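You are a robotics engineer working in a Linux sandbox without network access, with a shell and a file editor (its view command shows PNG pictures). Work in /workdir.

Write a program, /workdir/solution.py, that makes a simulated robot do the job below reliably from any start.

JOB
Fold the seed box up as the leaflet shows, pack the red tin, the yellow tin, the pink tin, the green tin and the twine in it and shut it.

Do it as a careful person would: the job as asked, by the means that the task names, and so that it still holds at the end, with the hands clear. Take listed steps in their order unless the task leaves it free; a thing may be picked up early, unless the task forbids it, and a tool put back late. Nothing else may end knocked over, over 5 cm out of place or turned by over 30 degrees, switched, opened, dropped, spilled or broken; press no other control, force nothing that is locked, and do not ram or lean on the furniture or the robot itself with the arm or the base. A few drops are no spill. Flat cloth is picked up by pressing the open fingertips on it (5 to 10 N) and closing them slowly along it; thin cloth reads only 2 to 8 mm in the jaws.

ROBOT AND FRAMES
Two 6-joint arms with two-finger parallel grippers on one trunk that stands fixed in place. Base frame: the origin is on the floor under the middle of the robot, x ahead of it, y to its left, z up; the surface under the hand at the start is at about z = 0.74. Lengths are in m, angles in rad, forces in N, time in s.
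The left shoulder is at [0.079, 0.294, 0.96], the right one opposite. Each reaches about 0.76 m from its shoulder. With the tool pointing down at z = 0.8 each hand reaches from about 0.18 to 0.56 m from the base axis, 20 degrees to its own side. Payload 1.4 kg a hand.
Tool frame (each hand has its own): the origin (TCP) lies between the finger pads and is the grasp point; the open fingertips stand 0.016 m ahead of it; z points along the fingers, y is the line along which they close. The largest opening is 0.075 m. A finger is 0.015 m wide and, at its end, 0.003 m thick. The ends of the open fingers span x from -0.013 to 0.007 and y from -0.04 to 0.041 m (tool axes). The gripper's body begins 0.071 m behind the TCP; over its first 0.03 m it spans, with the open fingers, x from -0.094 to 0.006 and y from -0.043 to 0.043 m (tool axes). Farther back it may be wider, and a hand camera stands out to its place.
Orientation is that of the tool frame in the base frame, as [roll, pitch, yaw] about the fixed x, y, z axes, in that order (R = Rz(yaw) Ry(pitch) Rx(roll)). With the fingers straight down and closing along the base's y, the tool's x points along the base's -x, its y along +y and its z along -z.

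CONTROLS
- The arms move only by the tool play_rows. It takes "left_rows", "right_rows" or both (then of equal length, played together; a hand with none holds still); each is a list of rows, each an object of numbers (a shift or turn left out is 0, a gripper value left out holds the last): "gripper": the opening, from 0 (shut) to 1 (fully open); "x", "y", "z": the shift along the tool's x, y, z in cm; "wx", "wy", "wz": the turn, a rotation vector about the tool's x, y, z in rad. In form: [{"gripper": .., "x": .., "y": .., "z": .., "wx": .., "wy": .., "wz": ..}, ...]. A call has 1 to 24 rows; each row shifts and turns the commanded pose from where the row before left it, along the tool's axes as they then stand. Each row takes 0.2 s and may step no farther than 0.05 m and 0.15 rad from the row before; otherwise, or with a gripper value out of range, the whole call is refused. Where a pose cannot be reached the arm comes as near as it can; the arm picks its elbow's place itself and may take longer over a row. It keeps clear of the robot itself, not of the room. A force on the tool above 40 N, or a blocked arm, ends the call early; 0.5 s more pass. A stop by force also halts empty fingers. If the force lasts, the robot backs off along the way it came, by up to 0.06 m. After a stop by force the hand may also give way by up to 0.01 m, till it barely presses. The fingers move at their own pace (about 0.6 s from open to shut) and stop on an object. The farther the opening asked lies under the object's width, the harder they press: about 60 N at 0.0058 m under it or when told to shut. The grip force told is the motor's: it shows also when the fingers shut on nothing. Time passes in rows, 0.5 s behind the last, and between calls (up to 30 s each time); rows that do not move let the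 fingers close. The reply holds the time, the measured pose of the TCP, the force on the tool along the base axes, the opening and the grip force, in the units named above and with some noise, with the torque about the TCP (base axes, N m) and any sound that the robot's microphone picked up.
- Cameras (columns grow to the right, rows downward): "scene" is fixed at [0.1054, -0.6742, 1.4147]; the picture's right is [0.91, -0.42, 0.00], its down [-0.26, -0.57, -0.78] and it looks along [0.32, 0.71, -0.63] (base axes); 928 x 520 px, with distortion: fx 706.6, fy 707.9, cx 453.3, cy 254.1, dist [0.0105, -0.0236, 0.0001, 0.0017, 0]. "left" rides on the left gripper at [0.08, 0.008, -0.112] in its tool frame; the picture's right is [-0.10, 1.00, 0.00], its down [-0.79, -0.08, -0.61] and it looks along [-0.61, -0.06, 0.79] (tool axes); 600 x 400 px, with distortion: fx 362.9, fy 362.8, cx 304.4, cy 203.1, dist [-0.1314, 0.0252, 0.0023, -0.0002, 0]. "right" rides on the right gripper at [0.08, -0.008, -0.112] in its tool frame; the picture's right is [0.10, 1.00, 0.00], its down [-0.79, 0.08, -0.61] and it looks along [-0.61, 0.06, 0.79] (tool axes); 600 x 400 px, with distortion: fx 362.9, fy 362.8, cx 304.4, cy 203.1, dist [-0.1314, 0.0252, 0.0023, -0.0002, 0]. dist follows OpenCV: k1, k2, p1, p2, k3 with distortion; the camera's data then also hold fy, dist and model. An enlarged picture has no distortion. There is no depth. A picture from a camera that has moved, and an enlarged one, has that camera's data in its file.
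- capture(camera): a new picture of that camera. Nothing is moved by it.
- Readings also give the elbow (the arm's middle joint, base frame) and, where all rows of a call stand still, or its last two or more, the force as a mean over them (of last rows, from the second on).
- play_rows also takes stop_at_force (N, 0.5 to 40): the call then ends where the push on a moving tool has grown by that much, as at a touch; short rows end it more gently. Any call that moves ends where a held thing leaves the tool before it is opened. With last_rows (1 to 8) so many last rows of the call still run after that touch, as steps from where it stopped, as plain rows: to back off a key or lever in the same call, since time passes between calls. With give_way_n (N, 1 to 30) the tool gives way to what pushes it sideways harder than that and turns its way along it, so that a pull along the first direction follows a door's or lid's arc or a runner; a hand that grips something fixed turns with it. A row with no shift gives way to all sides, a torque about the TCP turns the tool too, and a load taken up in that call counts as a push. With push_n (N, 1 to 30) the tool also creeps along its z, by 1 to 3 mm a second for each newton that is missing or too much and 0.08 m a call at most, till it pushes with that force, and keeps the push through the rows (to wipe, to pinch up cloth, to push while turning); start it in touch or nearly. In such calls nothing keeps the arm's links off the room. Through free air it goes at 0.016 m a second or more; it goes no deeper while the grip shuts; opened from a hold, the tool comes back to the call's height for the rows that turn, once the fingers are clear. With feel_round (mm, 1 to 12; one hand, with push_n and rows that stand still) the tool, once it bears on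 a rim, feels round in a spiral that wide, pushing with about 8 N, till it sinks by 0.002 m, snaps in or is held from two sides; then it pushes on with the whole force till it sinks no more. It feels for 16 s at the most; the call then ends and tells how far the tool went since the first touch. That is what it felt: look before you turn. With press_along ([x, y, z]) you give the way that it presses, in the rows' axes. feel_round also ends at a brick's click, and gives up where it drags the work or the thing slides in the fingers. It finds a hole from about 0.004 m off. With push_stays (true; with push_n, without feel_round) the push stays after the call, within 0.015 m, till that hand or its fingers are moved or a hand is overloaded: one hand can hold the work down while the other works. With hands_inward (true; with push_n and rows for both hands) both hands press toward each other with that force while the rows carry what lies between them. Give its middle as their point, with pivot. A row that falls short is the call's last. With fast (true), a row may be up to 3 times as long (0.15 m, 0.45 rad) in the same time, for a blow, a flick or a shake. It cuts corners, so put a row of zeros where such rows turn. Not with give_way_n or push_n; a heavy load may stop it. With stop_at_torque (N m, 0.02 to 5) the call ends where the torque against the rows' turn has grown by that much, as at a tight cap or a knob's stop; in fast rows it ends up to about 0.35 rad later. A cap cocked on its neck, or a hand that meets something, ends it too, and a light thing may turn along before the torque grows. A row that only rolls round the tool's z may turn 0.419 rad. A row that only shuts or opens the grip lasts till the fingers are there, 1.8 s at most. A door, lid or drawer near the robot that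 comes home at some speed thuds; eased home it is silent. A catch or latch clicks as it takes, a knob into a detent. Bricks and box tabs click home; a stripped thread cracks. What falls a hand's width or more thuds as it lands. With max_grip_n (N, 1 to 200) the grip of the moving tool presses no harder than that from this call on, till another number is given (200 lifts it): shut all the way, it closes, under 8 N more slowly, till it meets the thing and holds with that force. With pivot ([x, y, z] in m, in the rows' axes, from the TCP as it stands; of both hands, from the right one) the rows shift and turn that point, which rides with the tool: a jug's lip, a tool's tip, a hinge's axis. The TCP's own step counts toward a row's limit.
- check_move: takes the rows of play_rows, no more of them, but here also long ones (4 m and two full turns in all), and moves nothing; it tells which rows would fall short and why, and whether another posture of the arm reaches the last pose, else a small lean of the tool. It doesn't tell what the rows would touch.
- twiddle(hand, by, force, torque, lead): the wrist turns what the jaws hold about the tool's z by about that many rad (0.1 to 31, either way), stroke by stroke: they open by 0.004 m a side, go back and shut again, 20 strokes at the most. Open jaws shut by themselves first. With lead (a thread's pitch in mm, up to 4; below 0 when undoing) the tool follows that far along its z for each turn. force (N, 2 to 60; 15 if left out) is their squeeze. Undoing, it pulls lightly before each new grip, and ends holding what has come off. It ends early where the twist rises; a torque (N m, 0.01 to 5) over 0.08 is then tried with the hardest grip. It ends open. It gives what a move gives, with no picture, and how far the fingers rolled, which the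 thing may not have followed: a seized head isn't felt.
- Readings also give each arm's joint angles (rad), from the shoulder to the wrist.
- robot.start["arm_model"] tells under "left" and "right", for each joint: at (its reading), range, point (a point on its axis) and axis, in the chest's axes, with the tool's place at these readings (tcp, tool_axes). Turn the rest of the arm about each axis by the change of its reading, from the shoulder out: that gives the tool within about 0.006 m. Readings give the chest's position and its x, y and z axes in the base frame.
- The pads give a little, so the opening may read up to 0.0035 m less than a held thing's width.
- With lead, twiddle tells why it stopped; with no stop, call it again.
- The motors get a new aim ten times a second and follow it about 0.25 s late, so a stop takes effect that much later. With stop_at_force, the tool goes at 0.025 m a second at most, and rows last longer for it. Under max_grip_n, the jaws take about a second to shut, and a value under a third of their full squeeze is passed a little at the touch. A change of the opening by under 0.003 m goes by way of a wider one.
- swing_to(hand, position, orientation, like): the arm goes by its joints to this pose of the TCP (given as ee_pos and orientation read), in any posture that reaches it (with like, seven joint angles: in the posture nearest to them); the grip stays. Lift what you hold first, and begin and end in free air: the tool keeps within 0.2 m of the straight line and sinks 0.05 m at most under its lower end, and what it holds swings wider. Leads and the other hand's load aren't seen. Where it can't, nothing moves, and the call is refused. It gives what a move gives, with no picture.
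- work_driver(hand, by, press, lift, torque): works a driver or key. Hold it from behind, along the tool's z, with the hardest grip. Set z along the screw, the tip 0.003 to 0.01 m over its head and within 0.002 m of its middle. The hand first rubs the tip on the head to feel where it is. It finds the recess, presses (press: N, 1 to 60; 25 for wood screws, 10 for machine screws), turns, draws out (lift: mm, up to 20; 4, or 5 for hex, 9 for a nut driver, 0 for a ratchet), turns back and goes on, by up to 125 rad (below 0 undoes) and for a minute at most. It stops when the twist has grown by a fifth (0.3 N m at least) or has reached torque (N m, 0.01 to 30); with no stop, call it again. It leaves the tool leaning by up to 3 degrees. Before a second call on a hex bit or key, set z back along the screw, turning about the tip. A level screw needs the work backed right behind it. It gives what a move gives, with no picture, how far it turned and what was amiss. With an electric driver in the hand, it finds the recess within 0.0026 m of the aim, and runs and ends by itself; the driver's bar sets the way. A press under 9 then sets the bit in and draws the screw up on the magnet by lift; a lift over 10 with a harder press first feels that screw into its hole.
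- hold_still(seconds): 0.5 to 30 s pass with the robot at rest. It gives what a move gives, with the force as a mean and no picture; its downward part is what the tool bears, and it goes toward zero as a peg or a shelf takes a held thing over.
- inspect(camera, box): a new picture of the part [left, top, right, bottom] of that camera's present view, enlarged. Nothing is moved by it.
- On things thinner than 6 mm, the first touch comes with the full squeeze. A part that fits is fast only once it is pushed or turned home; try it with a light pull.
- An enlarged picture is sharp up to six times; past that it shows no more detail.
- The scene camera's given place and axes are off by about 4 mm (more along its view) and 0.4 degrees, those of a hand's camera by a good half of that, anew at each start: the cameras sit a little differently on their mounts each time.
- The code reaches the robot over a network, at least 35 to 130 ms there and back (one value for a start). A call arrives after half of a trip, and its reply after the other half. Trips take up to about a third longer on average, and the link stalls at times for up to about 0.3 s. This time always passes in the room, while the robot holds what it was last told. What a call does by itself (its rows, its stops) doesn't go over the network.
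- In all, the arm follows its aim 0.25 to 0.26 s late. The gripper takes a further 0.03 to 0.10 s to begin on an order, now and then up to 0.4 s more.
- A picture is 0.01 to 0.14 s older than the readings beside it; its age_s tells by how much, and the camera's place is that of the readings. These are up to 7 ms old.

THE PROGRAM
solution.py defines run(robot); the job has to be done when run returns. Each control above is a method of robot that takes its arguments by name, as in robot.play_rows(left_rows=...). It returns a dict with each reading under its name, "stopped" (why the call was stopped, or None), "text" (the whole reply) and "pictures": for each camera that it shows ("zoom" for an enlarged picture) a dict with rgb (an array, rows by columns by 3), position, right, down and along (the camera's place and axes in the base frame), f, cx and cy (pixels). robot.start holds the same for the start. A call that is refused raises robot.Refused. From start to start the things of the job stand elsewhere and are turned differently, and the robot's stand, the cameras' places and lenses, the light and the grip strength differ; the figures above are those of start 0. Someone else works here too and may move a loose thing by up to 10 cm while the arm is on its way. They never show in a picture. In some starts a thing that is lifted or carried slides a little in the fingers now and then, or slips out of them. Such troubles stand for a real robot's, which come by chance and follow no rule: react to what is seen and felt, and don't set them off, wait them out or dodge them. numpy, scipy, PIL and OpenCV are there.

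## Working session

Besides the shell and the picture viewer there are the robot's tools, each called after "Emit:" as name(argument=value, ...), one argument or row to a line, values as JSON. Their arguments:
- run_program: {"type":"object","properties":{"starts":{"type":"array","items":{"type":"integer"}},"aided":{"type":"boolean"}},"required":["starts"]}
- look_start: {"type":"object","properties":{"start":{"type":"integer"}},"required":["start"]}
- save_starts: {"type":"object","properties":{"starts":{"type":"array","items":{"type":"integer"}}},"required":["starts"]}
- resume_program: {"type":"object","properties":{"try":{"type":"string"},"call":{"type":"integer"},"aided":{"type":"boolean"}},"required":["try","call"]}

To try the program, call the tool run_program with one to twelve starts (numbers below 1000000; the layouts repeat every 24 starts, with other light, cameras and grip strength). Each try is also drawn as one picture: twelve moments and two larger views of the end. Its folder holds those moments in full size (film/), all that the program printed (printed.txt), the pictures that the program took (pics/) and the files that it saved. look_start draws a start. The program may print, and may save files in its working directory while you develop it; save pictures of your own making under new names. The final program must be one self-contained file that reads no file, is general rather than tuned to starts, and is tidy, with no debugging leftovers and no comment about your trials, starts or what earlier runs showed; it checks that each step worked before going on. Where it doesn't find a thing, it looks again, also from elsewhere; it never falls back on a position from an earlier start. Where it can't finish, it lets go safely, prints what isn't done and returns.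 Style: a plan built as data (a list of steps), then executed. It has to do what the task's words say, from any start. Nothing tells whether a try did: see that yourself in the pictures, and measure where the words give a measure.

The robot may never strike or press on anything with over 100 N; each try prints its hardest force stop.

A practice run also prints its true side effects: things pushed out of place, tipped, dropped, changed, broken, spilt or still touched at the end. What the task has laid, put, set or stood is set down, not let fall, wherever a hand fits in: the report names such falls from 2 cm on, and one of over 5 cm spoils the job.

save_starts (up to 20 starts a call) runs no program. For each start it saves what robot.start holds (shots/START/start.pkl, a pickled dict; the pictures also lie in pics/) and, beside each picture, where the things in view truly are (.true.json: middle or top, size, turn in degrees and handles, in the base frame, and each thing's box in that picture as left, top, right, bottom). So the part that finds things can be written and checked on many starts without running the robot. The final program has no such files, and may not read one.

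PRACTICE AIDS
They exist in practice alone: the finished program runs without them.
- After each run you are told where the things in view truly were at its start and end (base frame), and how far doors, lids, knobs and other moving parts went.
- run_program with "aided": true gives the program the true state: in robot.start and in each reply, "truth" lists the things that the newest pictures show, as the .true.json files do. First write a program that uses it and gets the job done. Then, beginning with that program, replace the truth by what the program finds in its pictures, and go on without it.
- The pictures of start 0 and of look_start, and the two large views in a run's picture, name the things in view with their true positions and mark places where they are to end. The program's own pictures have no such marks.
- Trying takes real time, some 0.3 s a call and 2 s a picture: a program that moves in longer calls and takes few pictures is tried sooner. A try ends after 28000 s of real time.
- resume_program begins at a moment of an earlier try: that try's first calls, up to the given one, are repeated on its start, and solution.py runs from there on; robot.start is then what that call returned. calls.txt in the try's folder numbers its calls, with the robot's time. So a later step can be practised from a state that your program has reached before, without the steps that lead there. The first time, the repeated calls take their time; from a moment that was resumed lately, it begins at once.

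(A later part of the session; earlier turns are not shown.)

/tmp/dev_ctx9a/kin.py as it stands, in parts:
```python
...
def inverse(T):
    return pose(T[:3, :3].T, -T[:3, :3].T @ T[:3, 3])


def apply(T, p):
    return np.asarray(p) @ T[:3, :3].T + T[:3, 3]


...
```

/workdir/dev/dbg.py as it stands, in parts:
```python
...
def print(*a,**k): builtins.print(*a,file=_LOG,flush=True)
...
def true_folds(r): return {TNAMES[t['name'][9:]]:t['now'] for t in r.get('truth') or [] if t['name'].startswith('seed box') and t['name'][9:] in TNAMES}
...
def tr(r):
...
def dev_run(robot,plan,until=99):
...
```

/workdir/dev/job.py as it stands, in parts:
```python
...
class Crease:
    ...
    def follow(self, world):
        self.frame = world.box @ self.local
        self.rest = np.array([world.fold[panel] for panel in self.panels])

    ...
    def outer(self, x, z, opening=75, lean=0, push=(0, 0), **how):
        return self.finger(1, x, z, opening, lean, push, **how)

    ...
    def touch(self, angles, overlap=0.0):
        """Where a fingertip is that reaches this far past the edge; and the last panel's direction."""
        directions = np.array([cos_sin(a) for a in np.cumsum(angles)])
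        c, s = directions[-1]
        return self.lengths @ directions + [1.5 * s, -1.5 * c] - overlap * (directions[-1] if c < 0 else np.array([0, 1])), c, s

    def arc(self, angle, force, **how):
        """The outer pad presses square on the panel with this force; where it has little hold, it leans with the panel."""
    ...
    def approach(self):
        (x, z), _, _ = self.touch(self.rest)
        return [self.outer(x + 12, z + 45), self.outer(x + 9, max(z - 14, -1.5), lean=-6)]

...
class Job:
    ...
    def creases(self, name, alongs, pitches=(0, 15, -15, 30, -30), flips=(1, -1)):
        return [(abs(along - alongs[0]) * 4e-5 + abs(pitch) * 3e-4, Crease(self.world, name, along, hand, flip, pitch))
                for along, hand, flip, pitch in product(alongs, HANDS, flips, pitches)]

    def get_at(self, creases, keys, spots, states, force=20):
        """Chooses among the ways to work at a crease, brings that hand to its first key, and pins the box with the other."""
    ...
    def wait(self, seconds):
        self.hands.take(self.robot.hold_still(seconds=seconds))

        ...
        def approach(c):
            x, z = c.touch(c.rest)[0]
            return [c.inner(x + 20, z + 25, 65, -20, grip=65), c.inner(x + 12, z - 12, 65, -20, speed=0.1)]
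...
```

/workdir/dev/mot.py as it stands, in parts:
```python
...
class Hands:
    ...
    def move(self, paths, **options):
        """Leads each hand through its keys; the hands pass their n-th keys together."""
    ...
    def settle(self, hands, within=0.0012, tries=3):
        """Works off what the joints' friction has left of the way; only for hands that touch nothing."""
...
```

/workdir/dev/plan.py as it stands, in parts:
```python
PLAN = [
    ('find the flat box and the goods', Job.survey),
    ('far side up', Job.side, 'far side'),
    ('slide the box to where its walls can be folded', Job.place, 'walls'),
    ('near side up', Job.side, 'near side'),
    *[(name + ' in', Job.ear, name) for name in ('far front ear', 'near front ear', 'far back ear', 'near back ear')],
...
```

```bash
cd /workdir; F="== 3 near" N=14 A=1 dev/lg 058 7; F="== 8 front" N=44 A=1 dev/lg 058 11 6 | grep -v "  view"; F="== 8 front" N=30 A=1 dev/lg 058 1 2 7 8 | grep -v "  view"
```

```text
## 7
== 3 near side up
arrange 0.0058 ['left', 25, -1, 30] [-40, -50]
  view 0  share 0.93 score 132 lead 132 doubt 2.7 {}
look v37 err 1 0 0 | 
[278] R -42 -54 -3 e -2 -4 -4 w0.0/46 n 0 0 -19 | 
TROUBLE [<1668 in side>, <1585 in raise_panel>, <1523 in lift_edge>] stopped in row 4 (left hand): the force on the tool passed its limit at 40 N (the readings are from after the stop); the commanded 
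  view 0  share 0.96 score 205 lead 108 doubt 2.2 {'NS': 0}
  view 1  share 0.97 score 376 lead 216 doubt 1.6 {'NS': -1}
look v39 err 0 0 0 | 
place [375.  30.] -6.0 room 11 gain 0.4
arrange 0.0023 ['right', -25, 1, 15] [-10, 50]
  view 0  share 0.84 score 76 lead 260 doubt 2.2 {}
look v40 err 0 -2 0 | 
[328] L -13 52 -3 e -3 2 -5 w0.2/44 n 0 0 -17 | 
## 11
== 8 front wall up
arrange 0.0082 ['left', 0, 1, 15] [0, -50]
look v53 err 1 1 1 NS:73/80 | 
[498] R -2 -53 -2 e -2 -3 -4 w0.0/44 n 0 0 -18 | 
[503] L 1 194 -0 e 1 1 1 w74.4/0 n 0 0 -1 | 
[505] L -4 181 -2 e -4 -3 -0 w75.1/2 n 1 -6 -5 | 
[507] L 5 146 60 e 5 -20 2 w70.5/0 n 1 0 -1 | 
[508] L 4 138 78 e 4 -15 2 w54.8/0 n 0 0 -0 | 
[513] L 1 187 78 e 1 1 3 w74.8/0 n 0 0 -2 | 
look v55 err 4 1 1 NS:76/80 | 
[527] L 4 192 -1 e 4 -1 1 w74.8/0 n 0 0 0 | 
[529] L 1 180 -2 e 1 -4 -0 w74.9/1 n 0 -6 -4 | 
[532] L 7 145 57 e 7 -20 -0 w68.6/0 n 0 0 1 | 
[532] L 6 136 76 e 6 -15 2 w51.9/0 n 0 0 1 | 
[537] L 3 183 77 e 3 -2 1 w75.2/0 n 0 0 -1 | 
look v57 err 3 -0 1 | 
[550] L 6 191 1 e 6 -2 3 w75.2/0 n 0 0 -2 | box 372 40 5
[552] L 1 181 -2 e 1 -3 -1 w75.2/0 n 0 -6 -4 | 
[554] L 10 145 60 e 10 -20 2 w70.1/0 n 0 0 -0 | box 373 40 5
[555] L 8 136 78 e 8 -15 3 w53.3/0 n 0 0 -0 | 
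[560] L 4 183 79 e 4 -2 3 w74.7/0 n 0 0 -2 | 
look v59 err 2 0 -0 inner:-4/0 | 
[572] L 1 193 -1 e 1 0 1 w74.7/0 n 0 0 -1 | 
[574] L -3 181 -2 e -3 -3 -0 w75.1/1 n 0 -6 -5 | 
[577] L 4 145 59 e 4 -21 1 w70.9/0 n 0 0 -1 | 
[578] L 4 136 78 e 4 -15 3 w54.6/0 n 0 0 -1 | 
[583] L 0 184 75 e 0 -2 2 w73.0/0 n 0 0 -1 | 
look v61 err 1 0 -1 | 
[596] L 5 191 1 e 5 -2 2 w73.0/0 n 0 0 -1 | 
[597] L 0 182 -2 e 0 -2 -0 w73.2/3 n 0 -6 -4 | 
[600] L 7 144 60 e 7 -22 2 w69.9/0 n 0 0 -1 | 
[601] L 6 134 78 e 6 -17 3 w53.2/0 n 0 0 -0 | 
[606] L 2 180 79 e 2 -5 2 w74.9/0 n 0 1 -1 | 
## 6
== 8 front wall up
arrange 0.0067 ['left', -15, 1, 0] [0, -50]
look v51 err 2 1 1 | 
[468] R -5 -52 -2 e -5 -2 -3 w0.3/41 n 1 1 -14 | 
[472] L -13 193 -1 e 2 0 0 w75.0/0 n 0 0 -0 | 
[473] L -14 184 -2 e 1 0 -0 w75.1/0 n 0 -6 -4 | 
[476] L -9 152 55 e 6 -14 -3 w70.0/0 n -1 -1 1 | 
[477] L -9 140 75 e 6 -12 -0 w54.2/0 n -1 0 0 | 
[482] L -10 187 73 e 5 0 0 w72.9/0 n -1 0 0 | 
look v53 err 1 0 1 | 
[497] L -12 194 -1 e 3 1 0 w72.8/0 n 0 0 -0 | 
[499] L -12 184 -2 e 3 0 -0 w73.2/2 n 0 -6 -4 | 
[501] L -10 152 54 e 5 -13 -4 w68.7/0 n 0 -1 2 | 
[502] L -12 141 72 e 3 -10 -3 w53.1/0 n 0 0 2 | 
[503] L -13 123 91 e 2 -6 -1 w34.8/0 n 0 0 1 | 
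[508] L -12 181 81 e 3 -1 -2 w74.9/0 n 0 0 1 | 
look v55 err 1 0 1 | 
[522] L -13 193 -1 e 2 0 0 w75.0/0 n 0 0 -0 | 
[524] L -14 181 -2 e 1 -3 -0 w74.9/1 n 0 -6 -4 | 
[527] L -10 151 52 e 5 -14 -6 w69.9/0 n 0 -1 3 | 
[528] L -10 139 71 e 5 -12 -4 w54.3/0 n 0 0 3 | 
[532] L -12 185 71 e 3 -1 -2 w73.0/0 n 0 0 1 | 
look v57 err 1 0 1 | 
[547] L -15 193 -1 e 0 0 0 w72.8/0 n 0 0 -0 | 
[549] L -15 183 -2 e 0 -1 -1 w73.3/2 n 0 -6 -4 | 
[552] L -14 153 52 e 1 -13 -6 w69.9/0 n 0 -1 3 | 
[553] L -14 142 71 e 1 -10 -4 w53.7/0 n 0 -1 3 | 
[554] L -14 121 90 e 1 -8 -3 w34.8/0 n 0 0 2 | 
[559] L -15 182 82 e 0 1 -2 w75.2/0 n 0 0 2 | 
look v59 err -0 1 1 | 
[573] L -12 192 -1 e 3 -1 1 w75.2/0 n 0 0 -0 | 
[574] L -12 183 -2 e 3 -1 -0 w75.3/1 n 0 -6 -4 | 
[577] L -11 152 54 e 4 -13 -4 w67.7/0 n 0 -1 2 | front=2
[578] L -13 139 74 e 2 -12 -1 w52.2/0 n 0 0 1 | 
[583] L -12 186 72 e 3 0 -1 w75.0/0 n 0 0 1 | 
## 1
== 8 front wall up
arrange 0.006 ['left', 0, 1, 0] [0, -50]
look v51 err 2 2 0 | 
[492] R -3 -56 -6 e -3 -6 -7 w0.0/44 n 0 0 -12 | 
[496] L 1 193 1 e 1 0 2 w74.7/0 n 0 0 -1 | 
[498] L 1 183 -0 e 1 -1 1 w74.7/2 n 0 -6 -5 | 
[501] L 1 152 57 e 1 -14 -0 w69.6/0 n 0 0 -1 | 
[502] L -1 142 77 e -1 -9 2 w53.3/0 n 0 0 -1 | 
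[503] L 3 129 94 e 3 0 2 w35.2/0 n 0 0 -1 | 
[508] L 1 183 84 e 1 0 3 w74.6/0 n 0 0 -2 | 
look v53 err 0 2 0 | 
[521] L -1 193 0 e -1 0 2 w74.5/0 n 0 0 -1 | 
[522] L -2 185 -1 e -2 1 1 w75.1/1 n 0 -7 -5 | 
[525] L -1 152 53 e -1 -14 -5 w69.9/0 n 0 -1 1 | 
[526] L -1 141 73 e -1 -11 -2 w53.9/0 n 0 0 1 | 
[531] L 2 186 70 e 2 -1 -2 w74.7/0 n 0 0 1 | 
look v55 err -0 1 0 | 
[547] L 0 193 -0 e 0 0 1 w74.7/0 n 0 0 -1 | 
[549] L -1 181 -1 e -1 -3 0 w75.2/3 n 0 -6 -5 | 
[551] L 0 164 56 e 0 -1 -2 w69.1/1 n 0 -3 1 | inner=10 top=11 front=23
[552] L -3 143 73 e -3 -8 -2 w52.6/0 n 0 -1 1 | top=-1 front=5 inner=-1
[553] L 0 122 91 e 0 -6 -1 w34.5/0 n 0 0 0 | 
[558] L 0 179 83 e 0 -2 -0 w75.0/0 n 0 0 -0 | 
## 2
== 8 front wall up
arrange 0.0081 ['left', 0, 1, 15] [0, -50]
look v63 err -0 1 0 | 
[648] R -4 -52 1 e -4 -2 -1 w0.3/46 n 1 1 -20 | box 370 36 2
[653] L 3 192 1 e 3 -1 3 w74.8/0 n 0 0 -2 | 
[655] L -2 182 -1 e -2 -2 0 w75.3/1 n 0 -6 -5 | 
[658] L 7 146 61 e 7 -19 3 w69.7/0 n 0 0 -1 | 
[658] L 6 136 79 e 6 -16 4 w54.0/0 n 0 0 -1 | 
[663] L 3 185 77 e 3 -1 2 w74.9/0 n 0 0 -1 | 
look v65 err 1 2 -0 | 
[677] L 3 193 0 e 3 0 2 w74.9/0 n 0 0 -1 | 
[679] L 0 182 -1 e 0 -2 0 w75.0/0 n 0 -6 -5 | 
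[682] L 9 146 59 e 9 -19 1 w70.0/0 n 0 0 0 | 
[683] L 7 137 79 e 7 -14 4 w54.0/0 n 0 0 -1 | 
[687] L 2 185 77 e 2 -1 2 w75.0/0 n 0 0 -1 | 
look v67 err 1 2 0 | 
[703] L 3 192 2 e 3 -1 3 w75.0/0 n 0 0 -3 | 
[705] L -2 182 -2 e -2 -2 -0 w75.0/0 n 0 -6 -5 | 
[708] L -3 163 58 e -3 -1 0 w67.5/1 n 1 -3 -0 | inner=9 top=10 front=25
[709] L 8 136 79 e 8 -14 5 w51.8/0 n 0 0 -1 | top=-1 front=5 inner=-0
[714] L 4 185 78 e 4 -1 3 w75.0/0 n 0 0 -1 | 
look v69 err 0 3 -0 | 
[729] L 1 192 1 e 1 0 2 w75.0/0 n 0 0 -2 | 
## 7
== 8 front wall up
arrange 0.0049 ['left', -15, 1, 0] [0, -35]
look v57 err 2 1 -0 | 
[599] R -1 -38 -2 e -1 -3 -3 w0.1/46 n 0 0 -14 | box 386 37 -6
[604] L -16 194 -1 e -1 1 0 w75.1/0 n 0 0 -0 | 
[606] L -16 185 -2 e -1 1 -0 w75.2/0 n 0 -7 -4 | 
[608] L -13 150 52 e 2 -16 -6 w69.8/0 n 0 -1 2 | 
[610] L -13 140 73 e 2 -11 -2 w54.4/0 n 0 0 1 | 
[614] L -17 187 70 e -2 0 -3 w73.8/0 n 0 0 1 | 
look v59 err 2 1 0 | 
[632] L -14 193 -1 e 1 0 0 w73.7/0 n 0 0 -0 | 
[634] L -14 184 -2 e 1 0 -1 w73.4/2 n 0 -7 -4 | 
[637] L -11 146 56 e 4 -19 -2 w69.4/0 n 0 0 0 | 
[638] L -13 138 74 e 2 -13 -1 w53.6/0 n 0 0 1 | 
[642] L -14 185 74 e 1 -2 0 w73.3/0 n 0 0 -0 | 
look v61 err 1 1 -0 | 
[658] L -16 193 -1 e -1 0 0 w73.2/0 n 0 0 -0 | 
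[660] L -16 183 -2 e -2 -1 -1 w73.7/3 n 0 -6 -4 | 
[663] L -17 164 53 e -2 -1 -4 w68.8/2 n 0 -3 2 | inner=9 top=10 front=22
[664] L -14 142 73 e 1 -8 -2 w53.0/0 n 0 -1 1 | top=-1 front=6 inner=-1
[665] L -12 120 88 e 3 -9 -3 w34.9/0 n 0 0 2 | 
[669] L -14 180 83 e 1 -1 -1 w74.9/0 n 0 0 1 | 
look v63 err 2 1 -0 | 
## 8
== 8 front wall up
arrange 0.0083 ['left', 0, 1, 0] [0, -50]
look v59 err 1 1 -1 | back=-0
[586] R -4 -52 -2 e -4 -2 -4 w0.2/35 n 0 0 -14 | 
[590] L 2 192 2 e 2 -1 3 w75.0/0 n 0 0 -2 | 
[592] L -1 180 -2 e -1 -4 -1 w75.0/0 n 0 -6 -4 | 
[595] L 3 153 58 e 3 -12 0 w69.1/0 n 0 -1 -1 | front=2
[596] L 2 139 76 e 2 -12 1 w53.2/0 n 0 0 -0 | 
[600] L -2 186 74 e -2 0 1 w75.0/0 n 0 0 -0 | 
look v61 err 1 1 -1 | 
[613] L 0 193 1 e 0 0 2 w75.0/0 n 0 0 -1 | 
[615] L 0 180 -2 e 0 -4 -1 w75.0/0 n 0 -6 -4 | 
[617] L 0 161 56 e 0 -3 -1 w68.3/1 n 0 -2 0 | inner=8 top=9 front=27
[618] L 0 147 74 e 0 -3 -1 w51.4/1 n 0 -2 1 | front=38
[619] L 1 121 90 e 1 -9 1 w35.3/0 n 0 0 -0 | top=-0 front=12 inner=-0
[624] L 1 183 84 e 1 1 1 w75.0/0 n 0 0 -1 | 
look v63 err -2 0 -1 | 
[635] L -3 191 -2 e -3 0 -0 w75.0/0 n 0 0 0 | front=7
[637] L -3 178 -3 e -3 -5 -1 w75.0/0 n 0 -6 -4 | front=10
[639] L -2 138 65 e -2 3 -2 w37.2/0 n 0 -3 2 | box 381 91 0 inner=9 top=10 front=45
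[641] L 0 122 73 e -1 -6 2 w2.0/50 n 0 0 1 | front=52
[644] L -1 135 29 e -1 1 -3 w2.4/51 n 0 0 -5 | inner=80 front=-0
[646] L 0 55 82 e 0 1 -3 w1.9/51 n 0 -6 1 | inner=26 top=1 front=93 NFE=105 FFE=105
[650] L 0 104 78 e 0 -1 -3 w1.9/51 n 0 0 1 | inner=37 front=58 NFE=89 FFE=89
[652] L 3 122 123 e 3 1 -2 w64.7/0 n 0 0 1 | front=49
```

```bash
cd /workdir; F="== 19 lid" N=62 A=1 dev/lg 058 3 5 | grep -v "  view"
```

```text
## 3
== 19 lid over and flap tucked in
look v103 err -1 -2 0 | 
[1176] L -3 75 61 e -3 -1 1 w0.0/35 n 0 0 -0 | 
[1180] L 1 75 51 e 1 2 -2 w0.0/35 n 0 -4 -12 | 
[1185] R 0 -112 170 e 0 -3 -2 w0.0/40 n 0 1 0 | lid=27 FFE=90
[1186] R 1 -97 148 e 1 0 3 w0.0/40 n 0 2 -1 | lid=25
[1188] R 2 -90 122 e 2 2 4 w30.2/0 n 0 1 -1 | lid=22
[1189] R 1 -79 104 e 1 5 10 w55.7/0 n 0 1 -2 | back=78
[1190] R 2 -68 94 e 2 5 11 w55.7/0 n 0 2 -2 | lid=20 back=85
[1192] R 2 -58 88 e 2 4 7 w55.7/0 n 0 2 -3 | front=90 back=90 lid=25 NBE=90
[1192] R 2 -53 85 e 2 1 6 w55.8/1 n 0 3 -4 | lid=33
[1193] R 2 -47 78 e 2 0 2 w56.3/2 n 0 2 -6 | lid=47
[1194] R 2 -46 77 e 2 -1 0 w56.3/2 n 0 1 -6 | lid=49
[1198] L 1 62 173 e 1 1 -2 w38.2/0 n 0 0 1 | 
look v105 err -1 -2 -0 back:94/90 lid:45/50 | lid=50
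[1221] R 2 -79 35 e 2 -1 -3 w49.5/1 n 0 1 -4 | lid=54
[1222] L 0 60 145 e 0 3 0 w38.2/0 n 0 -1 -0 | box 381 52 -1
[1225] L -1 67 105 e -1 -1 -0 w38.3/0 n 0 0 -1 | flap=64 lid=64 front=89
[1226] L -1 69 95 e -1 2 0 w38.3/1 n 0 -1 -2 | flap=66 lid=69
[1226] R 2 -82 28 e 2 -4 -7 w49.0/0 n -1 1 -1 | 
[1227] L -2 64 84 e -2 4 -3 w38.3/0 n 0 -2 -2 | box 381 49 -1 back=86 flap=72 lid=76 red [325  14 753] twine [376  45 754]
[1227] R 2 -82 28 e 2 -4 -7 w49.0/0 n -1 2 -1 | 
[1228] L -2 60 80 e -2 3 -1 w38.1/0 n 0 -3 -2 | box 381 46 -1 flap=78 lid=78 yellow [322  64 753] pink [434  60 753] green [434  16 753]
[1228] R 2 -82 28 e 2 -4 -6 w49.4/1 n 0 2 -1 | 
[1229] L -2 60 80 e -2 3 2 w38.1/0 n 0 -4 -4 | 
[1229] R 1 -82 29 e 1 -4 -6 w49.4/1 n 0 3 -1 | 
[1230] L -2 59 78 e -2 2 10 w38.1/1 n 1 -7 -10 | twine [376  42 754]
[1230] R 2 -82 29 e 2 -3 -6 w49.4/1 n 0 4 -1 | 
[1232] L -2 59 77 e -2 -1 19 w38.1/1 n 1 -9 -15 | 
[1232] R 2 -81 29 e 2 -3 -6 w49.5/1 n 0 6 -1 | 
[1233] L -2 58 77 e -2 -2 19 w38.3/1 n 1 -11 -16 | 
[1233] R 1 -81 29 e 1 -2 -5 w49.3/1 n 0 8 -1 | 
[1234] L -2 57 81 e -2 1 -0 w38.7/3 n 0 -8 -4 | flap=82
[1234] R 1 -81 29 e 1 -2 -5 w49.3/2 n 0 8 -1 | 
[1235] L -2 57 80 e -2 2 2 w38.7/2 n 0 -9 -6 | 
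[1235] R 1 -81 29 e 1 -2 -5 w49.6/2 n 0 8 -1 | 
[1236] L -2 57 79 e -2 1 11 w38.4/2 n 1 -10 -12 | 
[1236] R 1 -81 29 e 1 -3 -5 w49.6/2 n 0 8 -1 | 
[1238] L -3 57 78 e -3 -1 19 w38.4/0 n 1 -12 -17 | red [325  11 753]
[1238] R 1 -81 29 e 1 -3 -5 w49.6/2 n 0 8 -1 | 
[1239] L -2 57 78 e -2 -1 19 w38.5/1 n 1 -12 -19 | 
[1239] R 1 -81 29 e 1 -3 -5 w49.6/2 n 0 8 -1 | 
[1240] L -2 56 80 e -2 4 -1 w38.6/3 n 0 -9 -7 | 
[1240] R 1 -81 29 e 1 -3 -5 w49.6/2 n 0 8 -1 | 
[1241] L -2 56 79 e -2 5 1 w38.5/2 n 0 -10 -9 | 
[1241] R 1 -81 29 e 1 -3 -5 w49.6/2 n 0 8 -1 | 
[1242] L -2 57 79 e -2 4 10 w38.4/1 n 1 -11 -15 | 
[1242] R 1 -81 29 e 1 -3 -5 w49.6/2 n 0 8 -1 | 
[1244] L -3 57 78 e -3 2 19 w38.4/0 n 1 -12 -20 | 
[1244] R 1 -81 29 e 1 -3 -5 w49.6/2 n 0 8 -1 | 
[1244] L -2 57 77 e -2 2 19 w38.4/0 n 1 -12 -21 | 
[1244] R 2 -81 29 e 2 -3 -5 w49.6/2 n 0 8 -1 | 
[1246] L -3 56 80 e -3 7 -1 w38.8/3 n 0 -10 -9 | 
[1246] R 1 -81 29 e 1 -3 -5 w49.6/3 n 0 8 -1 | 
[1247] L -3 56 79 e -3 8 1 w38.3/2 n 0 -10 -12 | 
[1247] R 1 -81 29 e 1 -3 -5 w49.6/3 n 0 8 -1 | 
[1248] L -2 56 78 e -2 7 9 w38.3/1 n 1 -12 -17 | 
[1248] R 1 -81 29 e 1 -3 -5 w49.6/3 n 0 8 -1 | 
## 5
== 19 lid over and flap tucked in
look v95 err -2 -1 -0 | 
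[1096] L 1 79 60 e 1 3 -0 w0.0/43 n 0 -1 -1 | 
[1100] L -1 74 51 e -1 1 -2 w0.0/42 n 0 -3 -11 | 
[1104] R 1 -114 169 e 1 -5 -3 w0.3/40 n 0 1 0 | lid=48 FFE=91
[1106] R 2 -100 147 e 2 -2 2 w0.3/40 n 0 2 -1 | lid=49
[1107] R 0 -88 126 e 0 4 9 w29.6/0 n 0 2 -2 | lid=56
[1109] R 1 -77 106 e 1 7 12 w55.9/0 n 0 0 -2 | lid=65 back=51
[1110] R 0 -65 106 e 0 9 23 w55.6/0 n 0 2 -4 | back=58 FBE=107
[1111] R 0 -60 105 e 0 3 25 w56.0/2 n 1 7 -8 | lid=63 back=61 FBE=116 red [318 124 753] pink [323  82 753] green [431  72 753]
[1112] R 1 -54 104 e 1 0 26 w55.2/0 n 1 8 -9 | lid=61 back=65 FBE=124 red [317 132 753] pink [319  90 753] green [435  79 753]
[1113] R 2 -51 104 e 2 -4 29 w55.0/0 n 1 10 -13 | lid=59 back=68
[1114] R 3 -50 103 e 3 -5 27 w55.0/0 n 1 10 -13 | yellow [428 121 753]
[1117] L -1 59 173 e -1 -3 -2 w38.1/0 n 0 1 1 | box 378 107 0 back=67 FBE=116 NBE=123 red [315 137 753] yellow [426 128 753] pink [318  95 753] green [435  87 753] twine [377 103 754]
look v98 err 0 -25 -1 lid:31/59 back:95/67 FBE:88/113 NBE:89/120 | box 378 111 0 FBE=113 NBE=120 red [315 140 753] yellow [427 132 753] pink [318  98 753] green [435  91 753] twine [377 106 754]
[1152] R -1 -80 45 e -1 -2 -4 w69.9/1 n 0 1 -4 | box 378 116 1 back=64 NBE=101 FBE=96 red [315 144 753] yellow [427 137 753] pink [319 102 753] green [436  96 753] twine [378 111 754]
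[1154] L 1 38 174 e 1 2 -0 w38.1/0 n 0 0 0 | 
[1157] L 4 39 129 e 4 -30 22 w38.8/4 n 0 4 -7 | flap=114 back=66 FBE=103 NBE=108
[1158] L 4 37 121 e 4 -31 26 w39.1/5 n 0 3 -9 | flap=122 FBE=107 NBE=112
[1158] R -2 -84 37 e -2 -6 -9 w69.5/0 n 0 1 -1 | 
[1160] L 4 33 112 e 4 -27 25 w38.7/4 n 0 3 -10 | flap=124 back=67 FBE=110 NBE=115
[1160] R -1 -84 37 e -1 -6 -9 w69.5/0 n 0 1 -1 | 
[1161] L 5 29 105 e 5 -27 25 w38.9/4 n 0 3 -10 | flap=122 FBE=113 NBE=118
[1161] R -1 -84 37 e -1 -6 -9 w69.5/0 n 0 1 -1 | 
[1162] L 4 29 103 e 4 -26 25 w39.0/5 n 0 3 -12 | flap=121 back=68 FBE=115 NBE=121
[1162] R -1 -84 37 e -1 -6 -9 w69.5/0 n 0 1 -1 | 
[1163] L 5 28 96 e 5 -28 28 w39.1/6 n 0 3 -14 | FW=110 FBE=114 NBE=120 NW=107
[1163] R -2 -84 37 e -2 -6 -9 w69.5/0 n 0 1 -1 | 
[1164] L 5 26 89 e 5 -33 30 w39.3/7 n 0 5 -16 | back=70 FW=112 NW=109 FBE=116 NBE=122
[1164] R -2 -84 37 e -2 -6 -9 w69.5/0 n 0 1 -1 | 
[1166] L 5 27 88 e 5 -32 29 w39.4/8 n 0 5 -16 | lid=60 NW=111 FBE=118 NBE=123
[1166] R -2 -84 37 e -2 -6 -9 w69.5/0 n 0 1 -1 | 
[1167] L 3 28 91 e 3 -26 11 w40.0/11 n 0 6 -7 | box 377 120 1 flap=119 FBE=110 NBE=114 red [313 148 753] yellow [425 142 753] pink [318 105 753] green [435 100 753] twine [377 115 754]
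[1167] R -2 -84 37 e -2 -6 -9 w69.5/0 n 0 1 -1 | 
[1168] L 3 28 91 e 3 -24 13 w39.8/9 n 0 5 -8 | 
[1168] R -2 -84 37 e -2 -6 -9 w69.5/0 n 0 1 -1 | 
[1169] L 4 29 89 e 4 -25 21 w39.7/8 n 0 3 -12 | flap=120
[1169] R -2 -84 37 e -2 -6 -9 w69.5/0 n 0 1 -1 | 
[1170] L 4 28 86 e 4 -28 27 w39.4/7 n 0 4 -16 | NW=112 FBE=114 NBE=116
[1170] R -2 -84 37 e -2 -6 -9 w69.5/0 n 0 1 -1 | 
[1172] L 4 28 84 e 4 -28 25 w39.4/8 n 0 4 -16 | NBE=118 FBE=117
[1172] R -2 -84 37 e -2 -6 -9 w69.5/0 n 0 1 -1 | 
[1173] L 3 26 89 e 3 -25 8 w40.2/10 n 0 6 -7 | box 377 121 1 lid=59 FW=110 NW=110 FBE=106 NBE=108
[1173] R -2 -84 37 e -2 -6 -9 w69.5/0 n 0 1 -1 | 
[1174] L 3 26 89 e 3 -24 11 w39.5/7 n 0 5 -7 | box 376 122 1
[1174] R -2 -84 37 e -2 -6 -9 w69.5/0 n 0 1 -1 | 
[1175] L 3 26 87 e 3 -24 19 w39.0/6 n 0 4 -10 | NBE=109
[1175] R -2 -84 37 e -2 -6 -9 w69.5/0 n 0 1 -1 | 
[1176] L 4 25 84 e 4 -27 25 w38.9/6 n 0 4 -14 | flap=121 FW=112 NW=111 FBE=108 NBE=111
[1176] R -2 -84 37 e -2 -6 -9 w69.5/0 n 0 1 -1 | 
[1177] L 4 26 83 e 4 -27 24 w39.0/6 n 0 4 -15 | FBE=110
[1177] R -2 -84 37 e -2 -6 -9 w69.5/0 n 0 1 -1 | 
[1179] L 3 26 88 e 3 -22 7 w39.5/8 n 0 5 -6 | box 376 124 1 FW=106 FBE=95 NBE=101 NW=106 red [312 152 753] yellow [424 146 753] pink [316 109 753] green [434 103 753] twine [375 119 754]
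[1179] R -2 -84 37 e -2 -6 -9 w69.5/0 n 0 1 -1 | 
[1180] L 3 27 87 e 3 -19 9 w39.4/6 n 0 4 -6 | box 376 126 1
[1180] R -2 -84 37 e -2 -6 -9 w69.5/0 n 0 1 -1 | 
[1181] L 3 27 86 e 3 -21 17 w39.0/4 n 0 3 -10 | 
```

```bash
cd /workdir; F="== 19 lid" N=62 A=1 dev/lg 058 8 10 | grep -v "  view"; for s in 3 5 8 10; do F="== 13 lid" N=60 A=1 dev/lg 058 $s | sed '/^-- call/q' | tail -9 | grep -v "  view"; done
```

```text
## 8
== 19 lid over and flap tucked in
look v115 err -0 -1 -0 inner:98/92 | 
[1344] L 1 77 60 e 1 1 -0 w0.1/37 n 0 0 0 | 
[1346] L 2 74 50 e 2 1 -3 w0.1/36 n 0 -3 -11 | 
[1352] R -1 -114 168 e -1 -5 -4 w0.0/40 n 0 1 0 | lid=26
[1353] R 0 -101 146 e 0 -3 1 w0.0/40 n 0 2 -1 | lid=24
[1354] R -1 -91 120 e -1 1 2 w30.3/0 n 0 2 -1 | lid=21 back=71
[1356] R 2 -80 104 e 2 5 10 w56.5/0 n 0 1 -2 | back=78
[1357] R 2 -70 93 e 2 4 10 w56.5/0 n 0 3 -2 | lid=20 back=85
[1358] R 0 -62 86 e 0 1 6 w56.5/0 n 0 4 -3 | back=90 lid=21 NBE=90
[1359] R 0 -57 82 e 0 -2 3 w56.5/0 n 0 5 -5 | lid=29 FFE=90
[1360] R 0 -51 76 e 0 -4 1 w56.9/2 n 0 5 -7 | lid=42
[1361] R 0 -51 76 e 0 -5 -1 w56.9/1 n 0 4 -7 | 
[1364] L 1 60 172 e 1 -2 -2 w38.1/0 n 0 1 1 | 
look v117 err -1 -2 -0 back:97/90 lid:36/44 flap:66/63 | lid=44
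[1384] R 0 -81 37 e 0 -3 -3 w45.7/2 n 0 2 -5 | lid=46
[1385] L 2 46 157 e 2 -1 -2 w38.1/0 n 0 0 1 | 
[1389] L -2 69 105 e -2 1 -0 w38.1/0 n 0 -1 -2 | flap=68 lid=62
[1390] L -3 70 96 e -3 2 1 w38.0/0 n 0 -2 -3 | box 382 92 0 flap=70 lid=65
[1390] R -2 -84 28 e -2 -6 -9 w45.6/0 n 0 1 -1 | 
[1391] L -3 65 85 e -3 6 -2 w38.0/1 n 0 -3 -3 | box 382 91 0 flap=80 back=87 lid=72
[1391] R -2 -84 28 e -2 -6 -9 w45.6/0 n 0 2 -1 | 
[1392] L -4 59 77 e -4 2 -4 w38.0/1 n 0 -3 -2 | box 382 85 0 flap=85 back=86 lid=76 red [433  53 753] yellow [440 104 753] pink [328 104 753] green [326  49 753] twine [383  79 754]
[1392] R -2 -82 30 e -2 -4 -7 w45.6/0 n 0 3 -1 | 
[1393] L -4 58 77 e -4 2 -1 w38.2/1 n 0 -4 -2 | flap=87
[1393] R -2 -82 30 e -2 -4 -7 w45.6/0 n 0 3 -1 | 
[1394] L -4 57 73 e -4 0 5 w38.2/1 n 1 -5 -5 | flap=90
[1394] R -2 -82 30 e -2 -4 -7 w46.1/1 n 0 4 -1 | 
[1396] L -4 59 57 e -4 -1 -1 w38.2/1 n 0 -4 -3 | flap=94 lid=81
[1396] R -2 -81 29 e -2 -3 -8 w46.1/1 n 0 4 -1 | 
[1396] L -4 59 57 e -4 -1 -1 w38.2/1 n 0 -4 -3 | 
[1396] R -2 -81 29 e -2 -3 -8 w46.1/0 n 0 4 -1 | 
[1398] L -4 59 53 e -4 -4 -1 w38.2/1 n 0 -3 -2 | lid=83
[1398] R -2 -81 29 e -2 -3 -8 w46.1/0 n 0 4 -1 | 
[1400] L 1 30 65 e 1 -2 -5 w69.6/0 n 0 1 0 | box 382 86 0 back=87 flap=92 lid=86
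[1400] R -3 -82 27 e -3 -4 -6 w45.4/0 n 0 1 -1 | 
[1402] L -2 38 53 e -2 4 -7 w69.6/0 n 0 0 -2 | box 382 87 0 flap=88 lid=91
[1403] L -2 39 45 e -2 5 -8 w69.7/1 n 0 0 -4 | back=89 flap=86 lid=94 FBE=91
[1404] L -2 39 45 e -2 6 -8 w69.7/1 n 0 0 -7 | 
look v119 err -2 -7 -0 lid:86/95 back:96/88 flap:68/85 | FBE=90
-- call 766 t 1430 cpu 29
DONE
## 10
== 19 lid over and flap tucked in
look v104 err 0 -1 0 inner:96/91 | 
[1206] L 0 77 58 e 0 1 -2 w0.2/38 n 0 0 1 | 
[1208] L -1 75 51 e -1 2 -2 w0.2/38 n 0 -4 -12 | front=90 FFE=91 NFE=91
[1213] R 0 -115 167 e 0 -6 -5 w0.1/39 n 0 1 1 | box 388 138 -2 lid=36
[1215] R 0 -100 145 e 0 -3 0 w0.1/40 n 0 2 -1 | 
[1216] R 1 -88 124 e 1 4 7 w29.7/0 n 0 1 -1 | lid=34
[1218] R 1 -79 104 e 1 6 10 w55.3/0 n 0 1 -1 | back=72
[1219] R 1 -68 95 e 1 6 13 w55.3/1 n 0 2 -2 | lid=32 back=80
[1220] R 1 -59 89 e 1 4 9 w55.3/0 n 0 4 -3 | back=87
[1221] R 1 -52 83 e 1 2 5 w55.8/1 n 0 3 -4 | back=90 lid=38 NBE=90
[1222] R 1 -49 75 e 1 -2 -1 w55.9/1 n 0 3 -6 | lid=50
[1223] R 1 -48 74 e 1 -3 -3 w55.7/2 n 0 2 -5 | lid=51
[1226] L 1 60 174 e 1 -1 -1 w38.0/0 n 0 0 1 | 
look v106 err 2 9 0 back:79/90 lid:63/52 | lid=52
[1243] R -1 -81 42 e -1 -3 -5 w31.0/2 n 0 1 -4 | box 388 143 -2 lid=56 red [335 120 753] yellow [449 164 753] pink [442 114 753] green [334 162 753] twine [388 135 754]
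[1245] L -2 63 138 e -2 0 0 w38.0/0 n 0 0 -0 | top=88
[1246] L -1 68 105 e -1 -1 -2 w38.0/0 n 0 0 -0 | flap=64 lid=62 front=89
[1248] L -1 68 94 e -1 1 -1 w38.2/0 n 0 -1 -2 | flap=70 lid=65 FFE=90
[1248] R 0 -82 39 e 0 -4 -5 w30.9/0 n 0 1 -2 | 
[1249] L -1 63 85 e -1 3 -2 w38.2/0 n 0 -2 -1 | box 388 142 -2 flap=84 back=89 lid=69
[1249] R 0 -82 39 e 0 -4 -6 w30.8/0 n 0 2 -2 | 
[1250] L -2 59 80 e -2 2 -1 w38.3/1 n 0 -3 -2 | flap=94 lid=71
[1250] R 0 -82 39 e 0 -4 -6 w30.9/1 n 0 3 -2 | 
[1251] L -1 57 78 e -1 1 -0 w38.3/0 n 0 -4 -2 | flap=100
[1251] R 0 -82 39 e 0 -4 -6 w30.9/0 n 0 4 -2 | 
[1252] L -2 56 68 e -2 -1 -0 w38.4/2 n 0 -4 -2 | flap=103 lid=74
[1252] R 0 -82 39 e 0 -4 -6 w30.7/0 n 0 4 -2 | 
[1253] L -2 56 60 e -2 -4 1 w38.4/1 n 0 -3 -2 | box 388 143 -2 flap=105 back=88 lid=78
[1253] R 0 -82 39 e 0 -4 -6 w31.1/0 n 0 5 -2 | 
[1254] L -2 56 60 e -2 -4 1 w38.4/2 n 0 -4 -3 | 
[1254] R 0 -82 39 e 0 -4 -6 w30.9/0 n 0 5 -2 | 
[1255] L -2 56 57 e -2 -6 3 w38.4/2 n 0 -3 -4 | flap=104 lid=80
[1255] R 0 -82 39 e 0 -4 -6 w30.8/0 n 0 5 -2 | 
[1258] L 0 27 64 e 0 -5 -6 w70.2/0 n 0 1 -0 | box 388 144 -2 flap=91 lid=87
[1258] R -2 -83 34 e -2 -5 -7 w30.8/0 n 0 1 -1 | 
[1259] L -2 35 54 e -2 2 -6 w70.2/0 n 0 0 -2 | flap=88 lid=92
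[1260] L -2 36 47 e -2 3 -6 w70.1/0 n 0 0 -4 | flap=86 FBE=90 lid=94
[1262] L -2 36 46 e -2 3 -7 w70.1/1 n 0 0 -7 | 
look v108 err -0 -7 0 lid:80/95 back:98/88 inner:97/92 flap:61/85 | NFE=90
-- call 673 t 1292 cpu 34
DONE
[978] R 0 -186 193 e 0 -3 1 w35.2/1 n 0 1 -1 | flap=4 back=41 lid=25
[980] R -1 -174 195 e -1 4 2 w2.2/52 n 0 0 0 | flap=10 lid=26
[983] R -1 -253 50 e -1 2 -2 w2.2/52 n 0 -1 -1 | flap=112 back=2 lid=6
[988] R 1 -255 100 e 1 1 2 w2.2/52 n 0 0 -1 | flap=68 back=14 lid=10
[990] R -1 -256 159 e -1 0 1 w49.6/0 n 0 0 -0 | back=10 flap=63
look v86 err 0 -1 1 NW:97/102 | lid=8
-- call 517 t 1012 cpu 32
[890] R -21 -158 202 e 4 2 2 w35.5/0 n -1 1 -1 | flap=3 back=32
[892] R -22 -154 203 e 3 4 -0 w1.6/55 n 0 0 1 | flap=6 back=34
[896] R -24 -252 53 e 1 3 1 w1.6/55 n 0 -1 -3 | flap=111 back=0 lid=9
[901] R -22 -255 102 e 3 1 4 w1.6/55 n 0 0 -2 | flap=66 back=8 lid=18
[903] R -20 -254 162 e 4 2 4 w49.9/0 n -1 0 -2 | flap=62
look v78 err -1 -0 -0 | 
-- call 455 t 923 cpu 44
[1111] R 4 -180 193 e 4 0 -1 w35.4/0 n -1 1 0 | flap=3 back=43 lid=25
[1113] R 4 -169 195 e 4 7 0 w2.3/50 n 0 0 1 | flap=11
[1116] R 2 -252 47 e 2 3 -5 w2.3/51 n 0 0 -0 | flap=112 back=2 lid=6
[1121] R 4 -254 97 e 4 1 -1 w2.3/52 n 0 0 1 | flap=68 back=14 lid=9
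[1123] R 5 -256 158 e 4 0 0 w49.7/0 n -1 0 0 | back=10 flap=63
look v95 err -3 -2 -0 inner:99/92 | 
-- call 589 t 1143 cpu 40
[990] R 0 -175 200 e 0 -1 4 w35.0/1 n 0 1 -2 | box 385 139 -2 flap=3 back=36 lid=35
[991] R -2 -165 200 e -2 6 3 w1.8/50 n 0 0 -0 | flap=8 back=38 lid=34
[995] R -4 -252 53 e -4 3 1 w1.8/51 n 1 -1 -3 | flap=111 back=0 lid=9
[1000] R -2 -254 102 e -2 2 4 w1.8/51 n 0 0 -2 | flap=66 back=10 lid=15
[1002] R -4 -256 161 e -4 0 3 w49.6/0 n 1 0 -1 | back=8 flap=62
look v87 err 1 -2 0 inner:96/91 | lid=13
-- call 517 t 1019 cpu 48
```

```bash
cd /workdir; F="== 1 far" N=52 A=1 dev/lg 058 2 | grep -v "  view"; F="== 1 far" N=36 A=1 dev/lg 058 8 | grep -v "  view";  F="== 12 far" N=36 A=1 dev/lg 058 10 | grep -v "  view"; F="== 1 far" N=16 A=1 dev/lg 058 3 | grep -v "  view"
```

```text
## 2
== 1 far side up
arrange 0.005 ['right', -25, -1, 30] [-20, 50]
look v26 err 1 4 -0 | 
[119] L -23 54 -3 e -3 4 -4 w0.0/46 n 0 0 -18 | 
[124] R 157 -26 4 e 0 -1 5 w74.9/0 n 1 2 -4 | 
[126] R 151 -26 2 e 3 -1 3 w74.9/0 n -7 1 -7 | 
[127] R 111 -29 0 e 1 -4 0 w74.3/0 n -6 1 -18 | 
[128] R 111 -29 0 e -1 -4 0 w72.5/6 n -6 1 -18 | 
[130] R 66 -30 2 e -8 -5 0 w52.9/2 n -5 1 -18 | 
[133] R 60 -29 -3 e -35 -4 -5 w12.1/0 n 1 1 -17 | 
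[134] R 83 -26 5 e -11 -1 3 w12.0/2 n 2 2 -11 | 
[136] R 163 -22 44 e 3 3 -1 w75.0/0 n -1 -1 2 | 
look v28 err -0 2 -0 | 
[150] R 160 -22 4 e 3 3 5 w74.9/0 n 0 1 -2 | 
[152] R 154 -22 2 e 6 3 3 w75.0/0 n -7 0 -5 | 
[154] R 121 -13 16 e -21 12 -3 w75.0/0 n -4 -4 6 | 
[155] R 109 -18 26 e -24 7 -5 w75.0/0 n -2 -3 4 | 
[156] R 78 -27 38 e -16 -2 -9 w75.0/0 n -1 -2 3 | 
[157] R 66 -23 34 e 1 2 -1 w75.0/0 n -1 -1 2 | 
[168] R 132 -21 83 e 5 4 0 w75.0/0 n -1 -1 2 | 
look v30 err 1 2 0 | 
[178] R 157 -25 4 e 0 0 5 w74.5/0 n 1 2 -4 | 
[180] R 151 -25 2 e 3 0 3 w74.8/0 n -7 1 -6 | 
[181] R 111 -29 1 e 0 -4 1 w74.5/0 n -6 1 -18 | 
[182] R 109 -29 0 e -3 -4 0 w69.9/7 n -5 1 -18 | 
[184] R 65 -29 2 e -12 -4 0 w48.8/0 n -5 0 -19 | 
[186] R 64 -28 -2 e -34 -3 -3 w16.4/0 n 1 2 -19 | 
[187] R 83 -25 4 e -15 0 3 w16.3/0 n 3 2 -12 | 
[189] R 160 -24 45 e 0 1 -0 w74.7/0 n 0 0 1 | 
look v32 err -0 1 -0 | 
[202] R 158 -24 4 e 1 1 5 w74.6/0 n 1 1 -3 | 
[204] R 151 -24 2 e 3 1 3 w75.0/1 n -7 1 -6 | 
[205] R 118 -16 16 e -24 9 -3 w74.9/0 n -2 -2 3 | 
[206] R 108 -21 26 e -25 4 -6 w74.9/0 n -1 -1 3 | 
[208] R 82 -28 41 e -11 -3 -6 w74.9/0 n 0 -1 1 | 
[209] R 70 -24 37 e 2 1 0 w74.9/0 n -1 0 1 | 
[210] R 62 -25 28 e 1 0 -2 w74.9/0 n -1 -1 3 | 
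[220] R 124 -23 84 e 2 2 -0 w74.9/0 n -1 -1 1 | 
look v34 err 1 3 -0 | 
[234] R 158 -24 4 e 1 1 5 w74.7/0 n 0 1 -3 | 
[235] R 152 -23 2 e 4 2 4 w75.0/1 n -7 1 -6 | 
[236] R 113 -27 0 e 2 -2 0 w74.8/0 n -6 1 -17 | 
[238] R 111 -27 0 e -1 -2 0 w70.8/7 n -6 1 -17 | 
## 8
== 1 far side up
arrange 0.0037 ['left', 25, 1, 30] [-20, -50]
look v26 err -1 1 -0 | 
[119] R -23 -54 -2 e -3 -4 -4 w0.2/35 n 0 1 -18 | 
[124] L 160 23 0 e 3 -2 2 w75.3/0 n 0 0 -0 | 
[126] L 145 24 -3 e -3 -1 -2 w75.3/0 n -6 1 -4 | 
[127] L 104 27 -5 e -6 2 -5 w74.7/0 n -5 1 -13 | 
[128] L 104 27 -5 e -8 2 -5 w72.4/4 n -5 0 -13 | 
[129] L 68 28 -4 e -6 3 -5 w71.6/9 n -6 0 -15 | FS=5
[131] L 65 27 -3 e -10 2 -5 w58.7/0 n -3 0 -10 | FS=3
[132] L 76 28 -0 e 1 3 -2 w58.4/0 n 0 0 -6 | 
[134] L 163 25 45 e 3 0 0 w75.5/0 n -1 0 1 | 
look v28 err -1 2 -0 | 
[144] L 155 27 -1 e -2 2 0 w75.4/0 n 0 -1 -1 | box 338 122 18
[146] L 147 26 -3 e -1 1 -2 w75.5/1 n -7 0 -4 | 
[147] L 123 28 11 e -19 3 -9 w75.5/0 n -4 0 2 | box 333 120 20
[148] L 99 31 18 e -35 6 -14 w75.5/0 n -1 0 1 | 
[150] L 73 30 38 e -11 5 -7 w75.5/0 n 0 0 1 | 
[151] L 60 27 28 e -1 2 -3 w75.5/0 n -1 0 2 | 
[162] L 121 26 85 e 2 1 0 w75.5/0 n 0 0 0 | 
look v30 err -1 1 -0 | 
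[175] L 160 24 3 e 3 -1 4 w75.5/0 n 0 0 -2 | 
[177] L 142 26 -3 e -6 1 -2 w75.5/0 n -6 0 -5 | box 333 119 20
[178] L 102 29 -4 e -8 4 -4 w75.5/0 n -5 0 -14 | 
[179] L 105 28 -4 e -7 3 -4 w72.9/5 n -5 0 -14 | box 332 119 20
[180] L 68 30 -3 e -6 5 -5 w70.3/9 n -6 0 -16 | FS=9
[182] L 72 30 -3 e -5 5 -4 w56.5/0 n -4 0 -11 | box 330 119 21
[183] L 80 31 0 e 4 6 -1 w56.7/0 n -1 -1 -7 | 
[185] L 163 25 46 e 3 0 1 w74.7/0 n 0 0 -0 | 
## 10
== 12 far wing up
arrange -0.0012 ['right', -215, 1, -30] [-20, -185]
look v71 err -2 -0 -0 | 
[762] L -24 -183 -4 e -4 2 -5 w0.0/36 n 0 1 -18 | 
[767] R 145 -215 2 e 2 0 3 w74.8/0 n 0 0 -1 | 
[768] R 135 -213 -0 e 1 2 1 w74.9/0 n -7 -1 -4 | 
[770] R 94 -215 -3 e -3 0 -3 w74.2/0 n -5 0 -13 | 
[771] R 93 -216 -3 e -6 -1 -3 w67.9/4 n -4 0 -14 | 
[772] R 59 -216 -2 e -7 -1 -3 w65.6/8 n -5 0 -15 | FW=5
[774] R 54 -216 -4 e -14 -1 -5 w49.0/0 n -2 1 -12 | 
[775] R 68 -215 1 e 0 0 -0 w48.4/0 n 0 0 -7 | 
[777] R 145 -216 34 e -2 -1 -11 w75.1/0 n -2 -2 4 | 
look v73 err -2 1 0 | 
[795] R 145 -213 2 e 2 2 3 w75.0/0 n 0 0 -1 | 
[797] R 138 -211 -0 e 3 4 1 w75.1/0 n -8 -2 -3 | 
[798] R 128 -212 15 e -1 3 -0 w75.1/0 n -6 -1 3 | FW=20
[799] R 92 -211 15 e -30 4 -10 w75.1/0 n -1 0 0 | FW=6
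[801] R 77 -214 34 e -3 1 -1 w75.1/0 n 0 0 -0 | 
[802] R 67 -215 26 e 0 0 -1 w75.1/0 n 0 0 0 | 
[802] R 62 -214 17 e 2 1 0 w75.1/0 n -1 -1 1 | 
[803] R 57 -215 7 e 1 0 -1 w75.1/0 n 0 -1 1 | 
[814] R 95 -215 77 e 2 0 1 w75.1/0 n 0 0 -0 | 
look v76 err -0 0 -0 FW:31/6 | 
[832] R 142 -214 15 e 4 1 4 w75.1/0 n 0 0 -1 | 
[834] R 122 -215 9 e -8 0 -2 w75.1/0 n -1 1 -1 | 
[834] R 108 -212 19 e -12 3 -2 w75.1/0 n 0 0 -1 | 
[836] R 100 -213 36 e 4 2 4 w75.1/0 n 0 0 -0 | 
[836] R 89 -212 35 e 1 3 3 w75.1/0 n 0 0 -0 | 
[837] R 80 -213 31 e 1 2 2 w75.1/0 n 0 0 -0 | 
[838] R 71 -213 25 e 0 2 1 w75.1/0 n 0 -1 -0 | 
## 3
== 1 far side up
arrange -0.0063 ['left', 25, 1, 30] [10, -50]
look v26 err 1 -0 0 | 
[122] R 6 -53 -1 e -4 -3 -2 w0.0/35 n 0 0 -20 | box 305 -10 0
[127] L 158 23 4 e 1 -2 5 w75.1/0 n 1 0 -2 | 
[129] L 149 22 -2 e 1 -3 -0 w75.1/0 n -7 1 -4 | 
[130] L 108 25 -3 e -3 0 -3 w74.3/0 n -5 1 -13 | 
[131] L 107 24 -2 e -5 -1 -2 w69.2/5 n -5 0 -13 | 
[132] L 70 26 -2 e -8 1 -3 w64.6/7 n -5 0 -15 | FS=4
[134] L 69 25 -3 e -14 0 -5 w44.9/0 n -2 0 -12 | box 304 -9 0 FS=6
[135] L 83 27 2 e 1 2 0 w44.7/0 n 0 0 -7 | 
[137] L 163 23 49 e 3 -2 4 w74.6/0 n 0 0 -1 | 
look v28 err 1 2 -0 | box 304 -10 0
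```

```bash
cd /workdir; cp -r dev /tmp/dev_ctx10a; cat > dev/d4.py <<'E'
def lift_test(J):
    spots = [(u, v, abs(u) * 2e-5 + abs(v + 20) * 4e-5) for u in (-30, 0, 30) for v in (-50, -35, -20)]
    c = J.get_at(J.creases('front', (0, 15, -15), (0,)), lambda c: c.approach() + [c.arc(20, 0), c.arc(45, 0)], spots, [{'front': 90}])
    h=c.hand; c.follow(J.world); c.rest=np.zeros(3)
    def ang():
        t=true_folds(J.hands.reading); a=np.array([t.get(k,0) for k in ('front','top','inner')]); z=c.touch(a)[0][1]+1.5
        return z
    def tipz(): return 1000*apply(inverse(c.frame)@J.hands[h].T,J.hands[h].point)[2]
    for pitch in (0,15):
      c.pitch=pitch
      for N,lean,speed in ((4.5,-4,.045),(9,-4,.045),(2.5,-4,.045),(4.5,-14,.045),(4.5,5,.045),(9,5,.045),(9,-14,.045),(6,-4,.15),(4.5,-4,.045)):
        x=c.length
        J.hands.move({h:[c.outer(x+12,30,grip=75),c.outer(x+9,5,lean=-6,speed=.06)]}); J.hands.settle([h])
        J.hands.move({h:[c.outer(x+9,-1.5,lean=-6,speed=.015),c.outer(x+9,-1.5,lean=-6,push=(0,-10),rest=1),c.outer(x,-1.5,lean=-6,push=(-2,-4.5),speed=.03),c.outer(x,-1.5,lean=-6,push=(-6.5,-4.5),rest=1)]})
        z0=tipz()
        J.hands.move({h:[c.outer(x,-1,lean=min(lean,-3),push=(-N,0),rest=1)]}); z1,a1=tipz(),ang()
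        J.hands.move({h:[c.outer(x,5,lean=(lean+min(lean,-3))/2,push=(-N,.5),speed=speed),c.outer(x-1,15,lean=lean,push=(-N,1),speed=speed)]}); z2,a2=tipz(),ang()
        J.wait(2); z3,a3=tipz(),ang()
        J.hands.move({h:[c.outer(x+10,22,push=(0,0),speed=.06,rest=1)]})
        print(f'T p{pitch} N{N} l{lean} v{speed}: z0 {z0:.1f} | {z1-z0:.1f} {a1:.1f} | {z2-z0:.1f} {a2:.1f} | {z3-z0:.1f} {a3:.1f} | set {ang():.1f}', tr(J.hands.reading).split(' f')[0][:16] if 0 else '')
        if ang()>3: return
def run(robot): dev_run(robot,[PLAN[0],('t',lift_test)])
E
dev/mk d4
```

```text
(no output)
```

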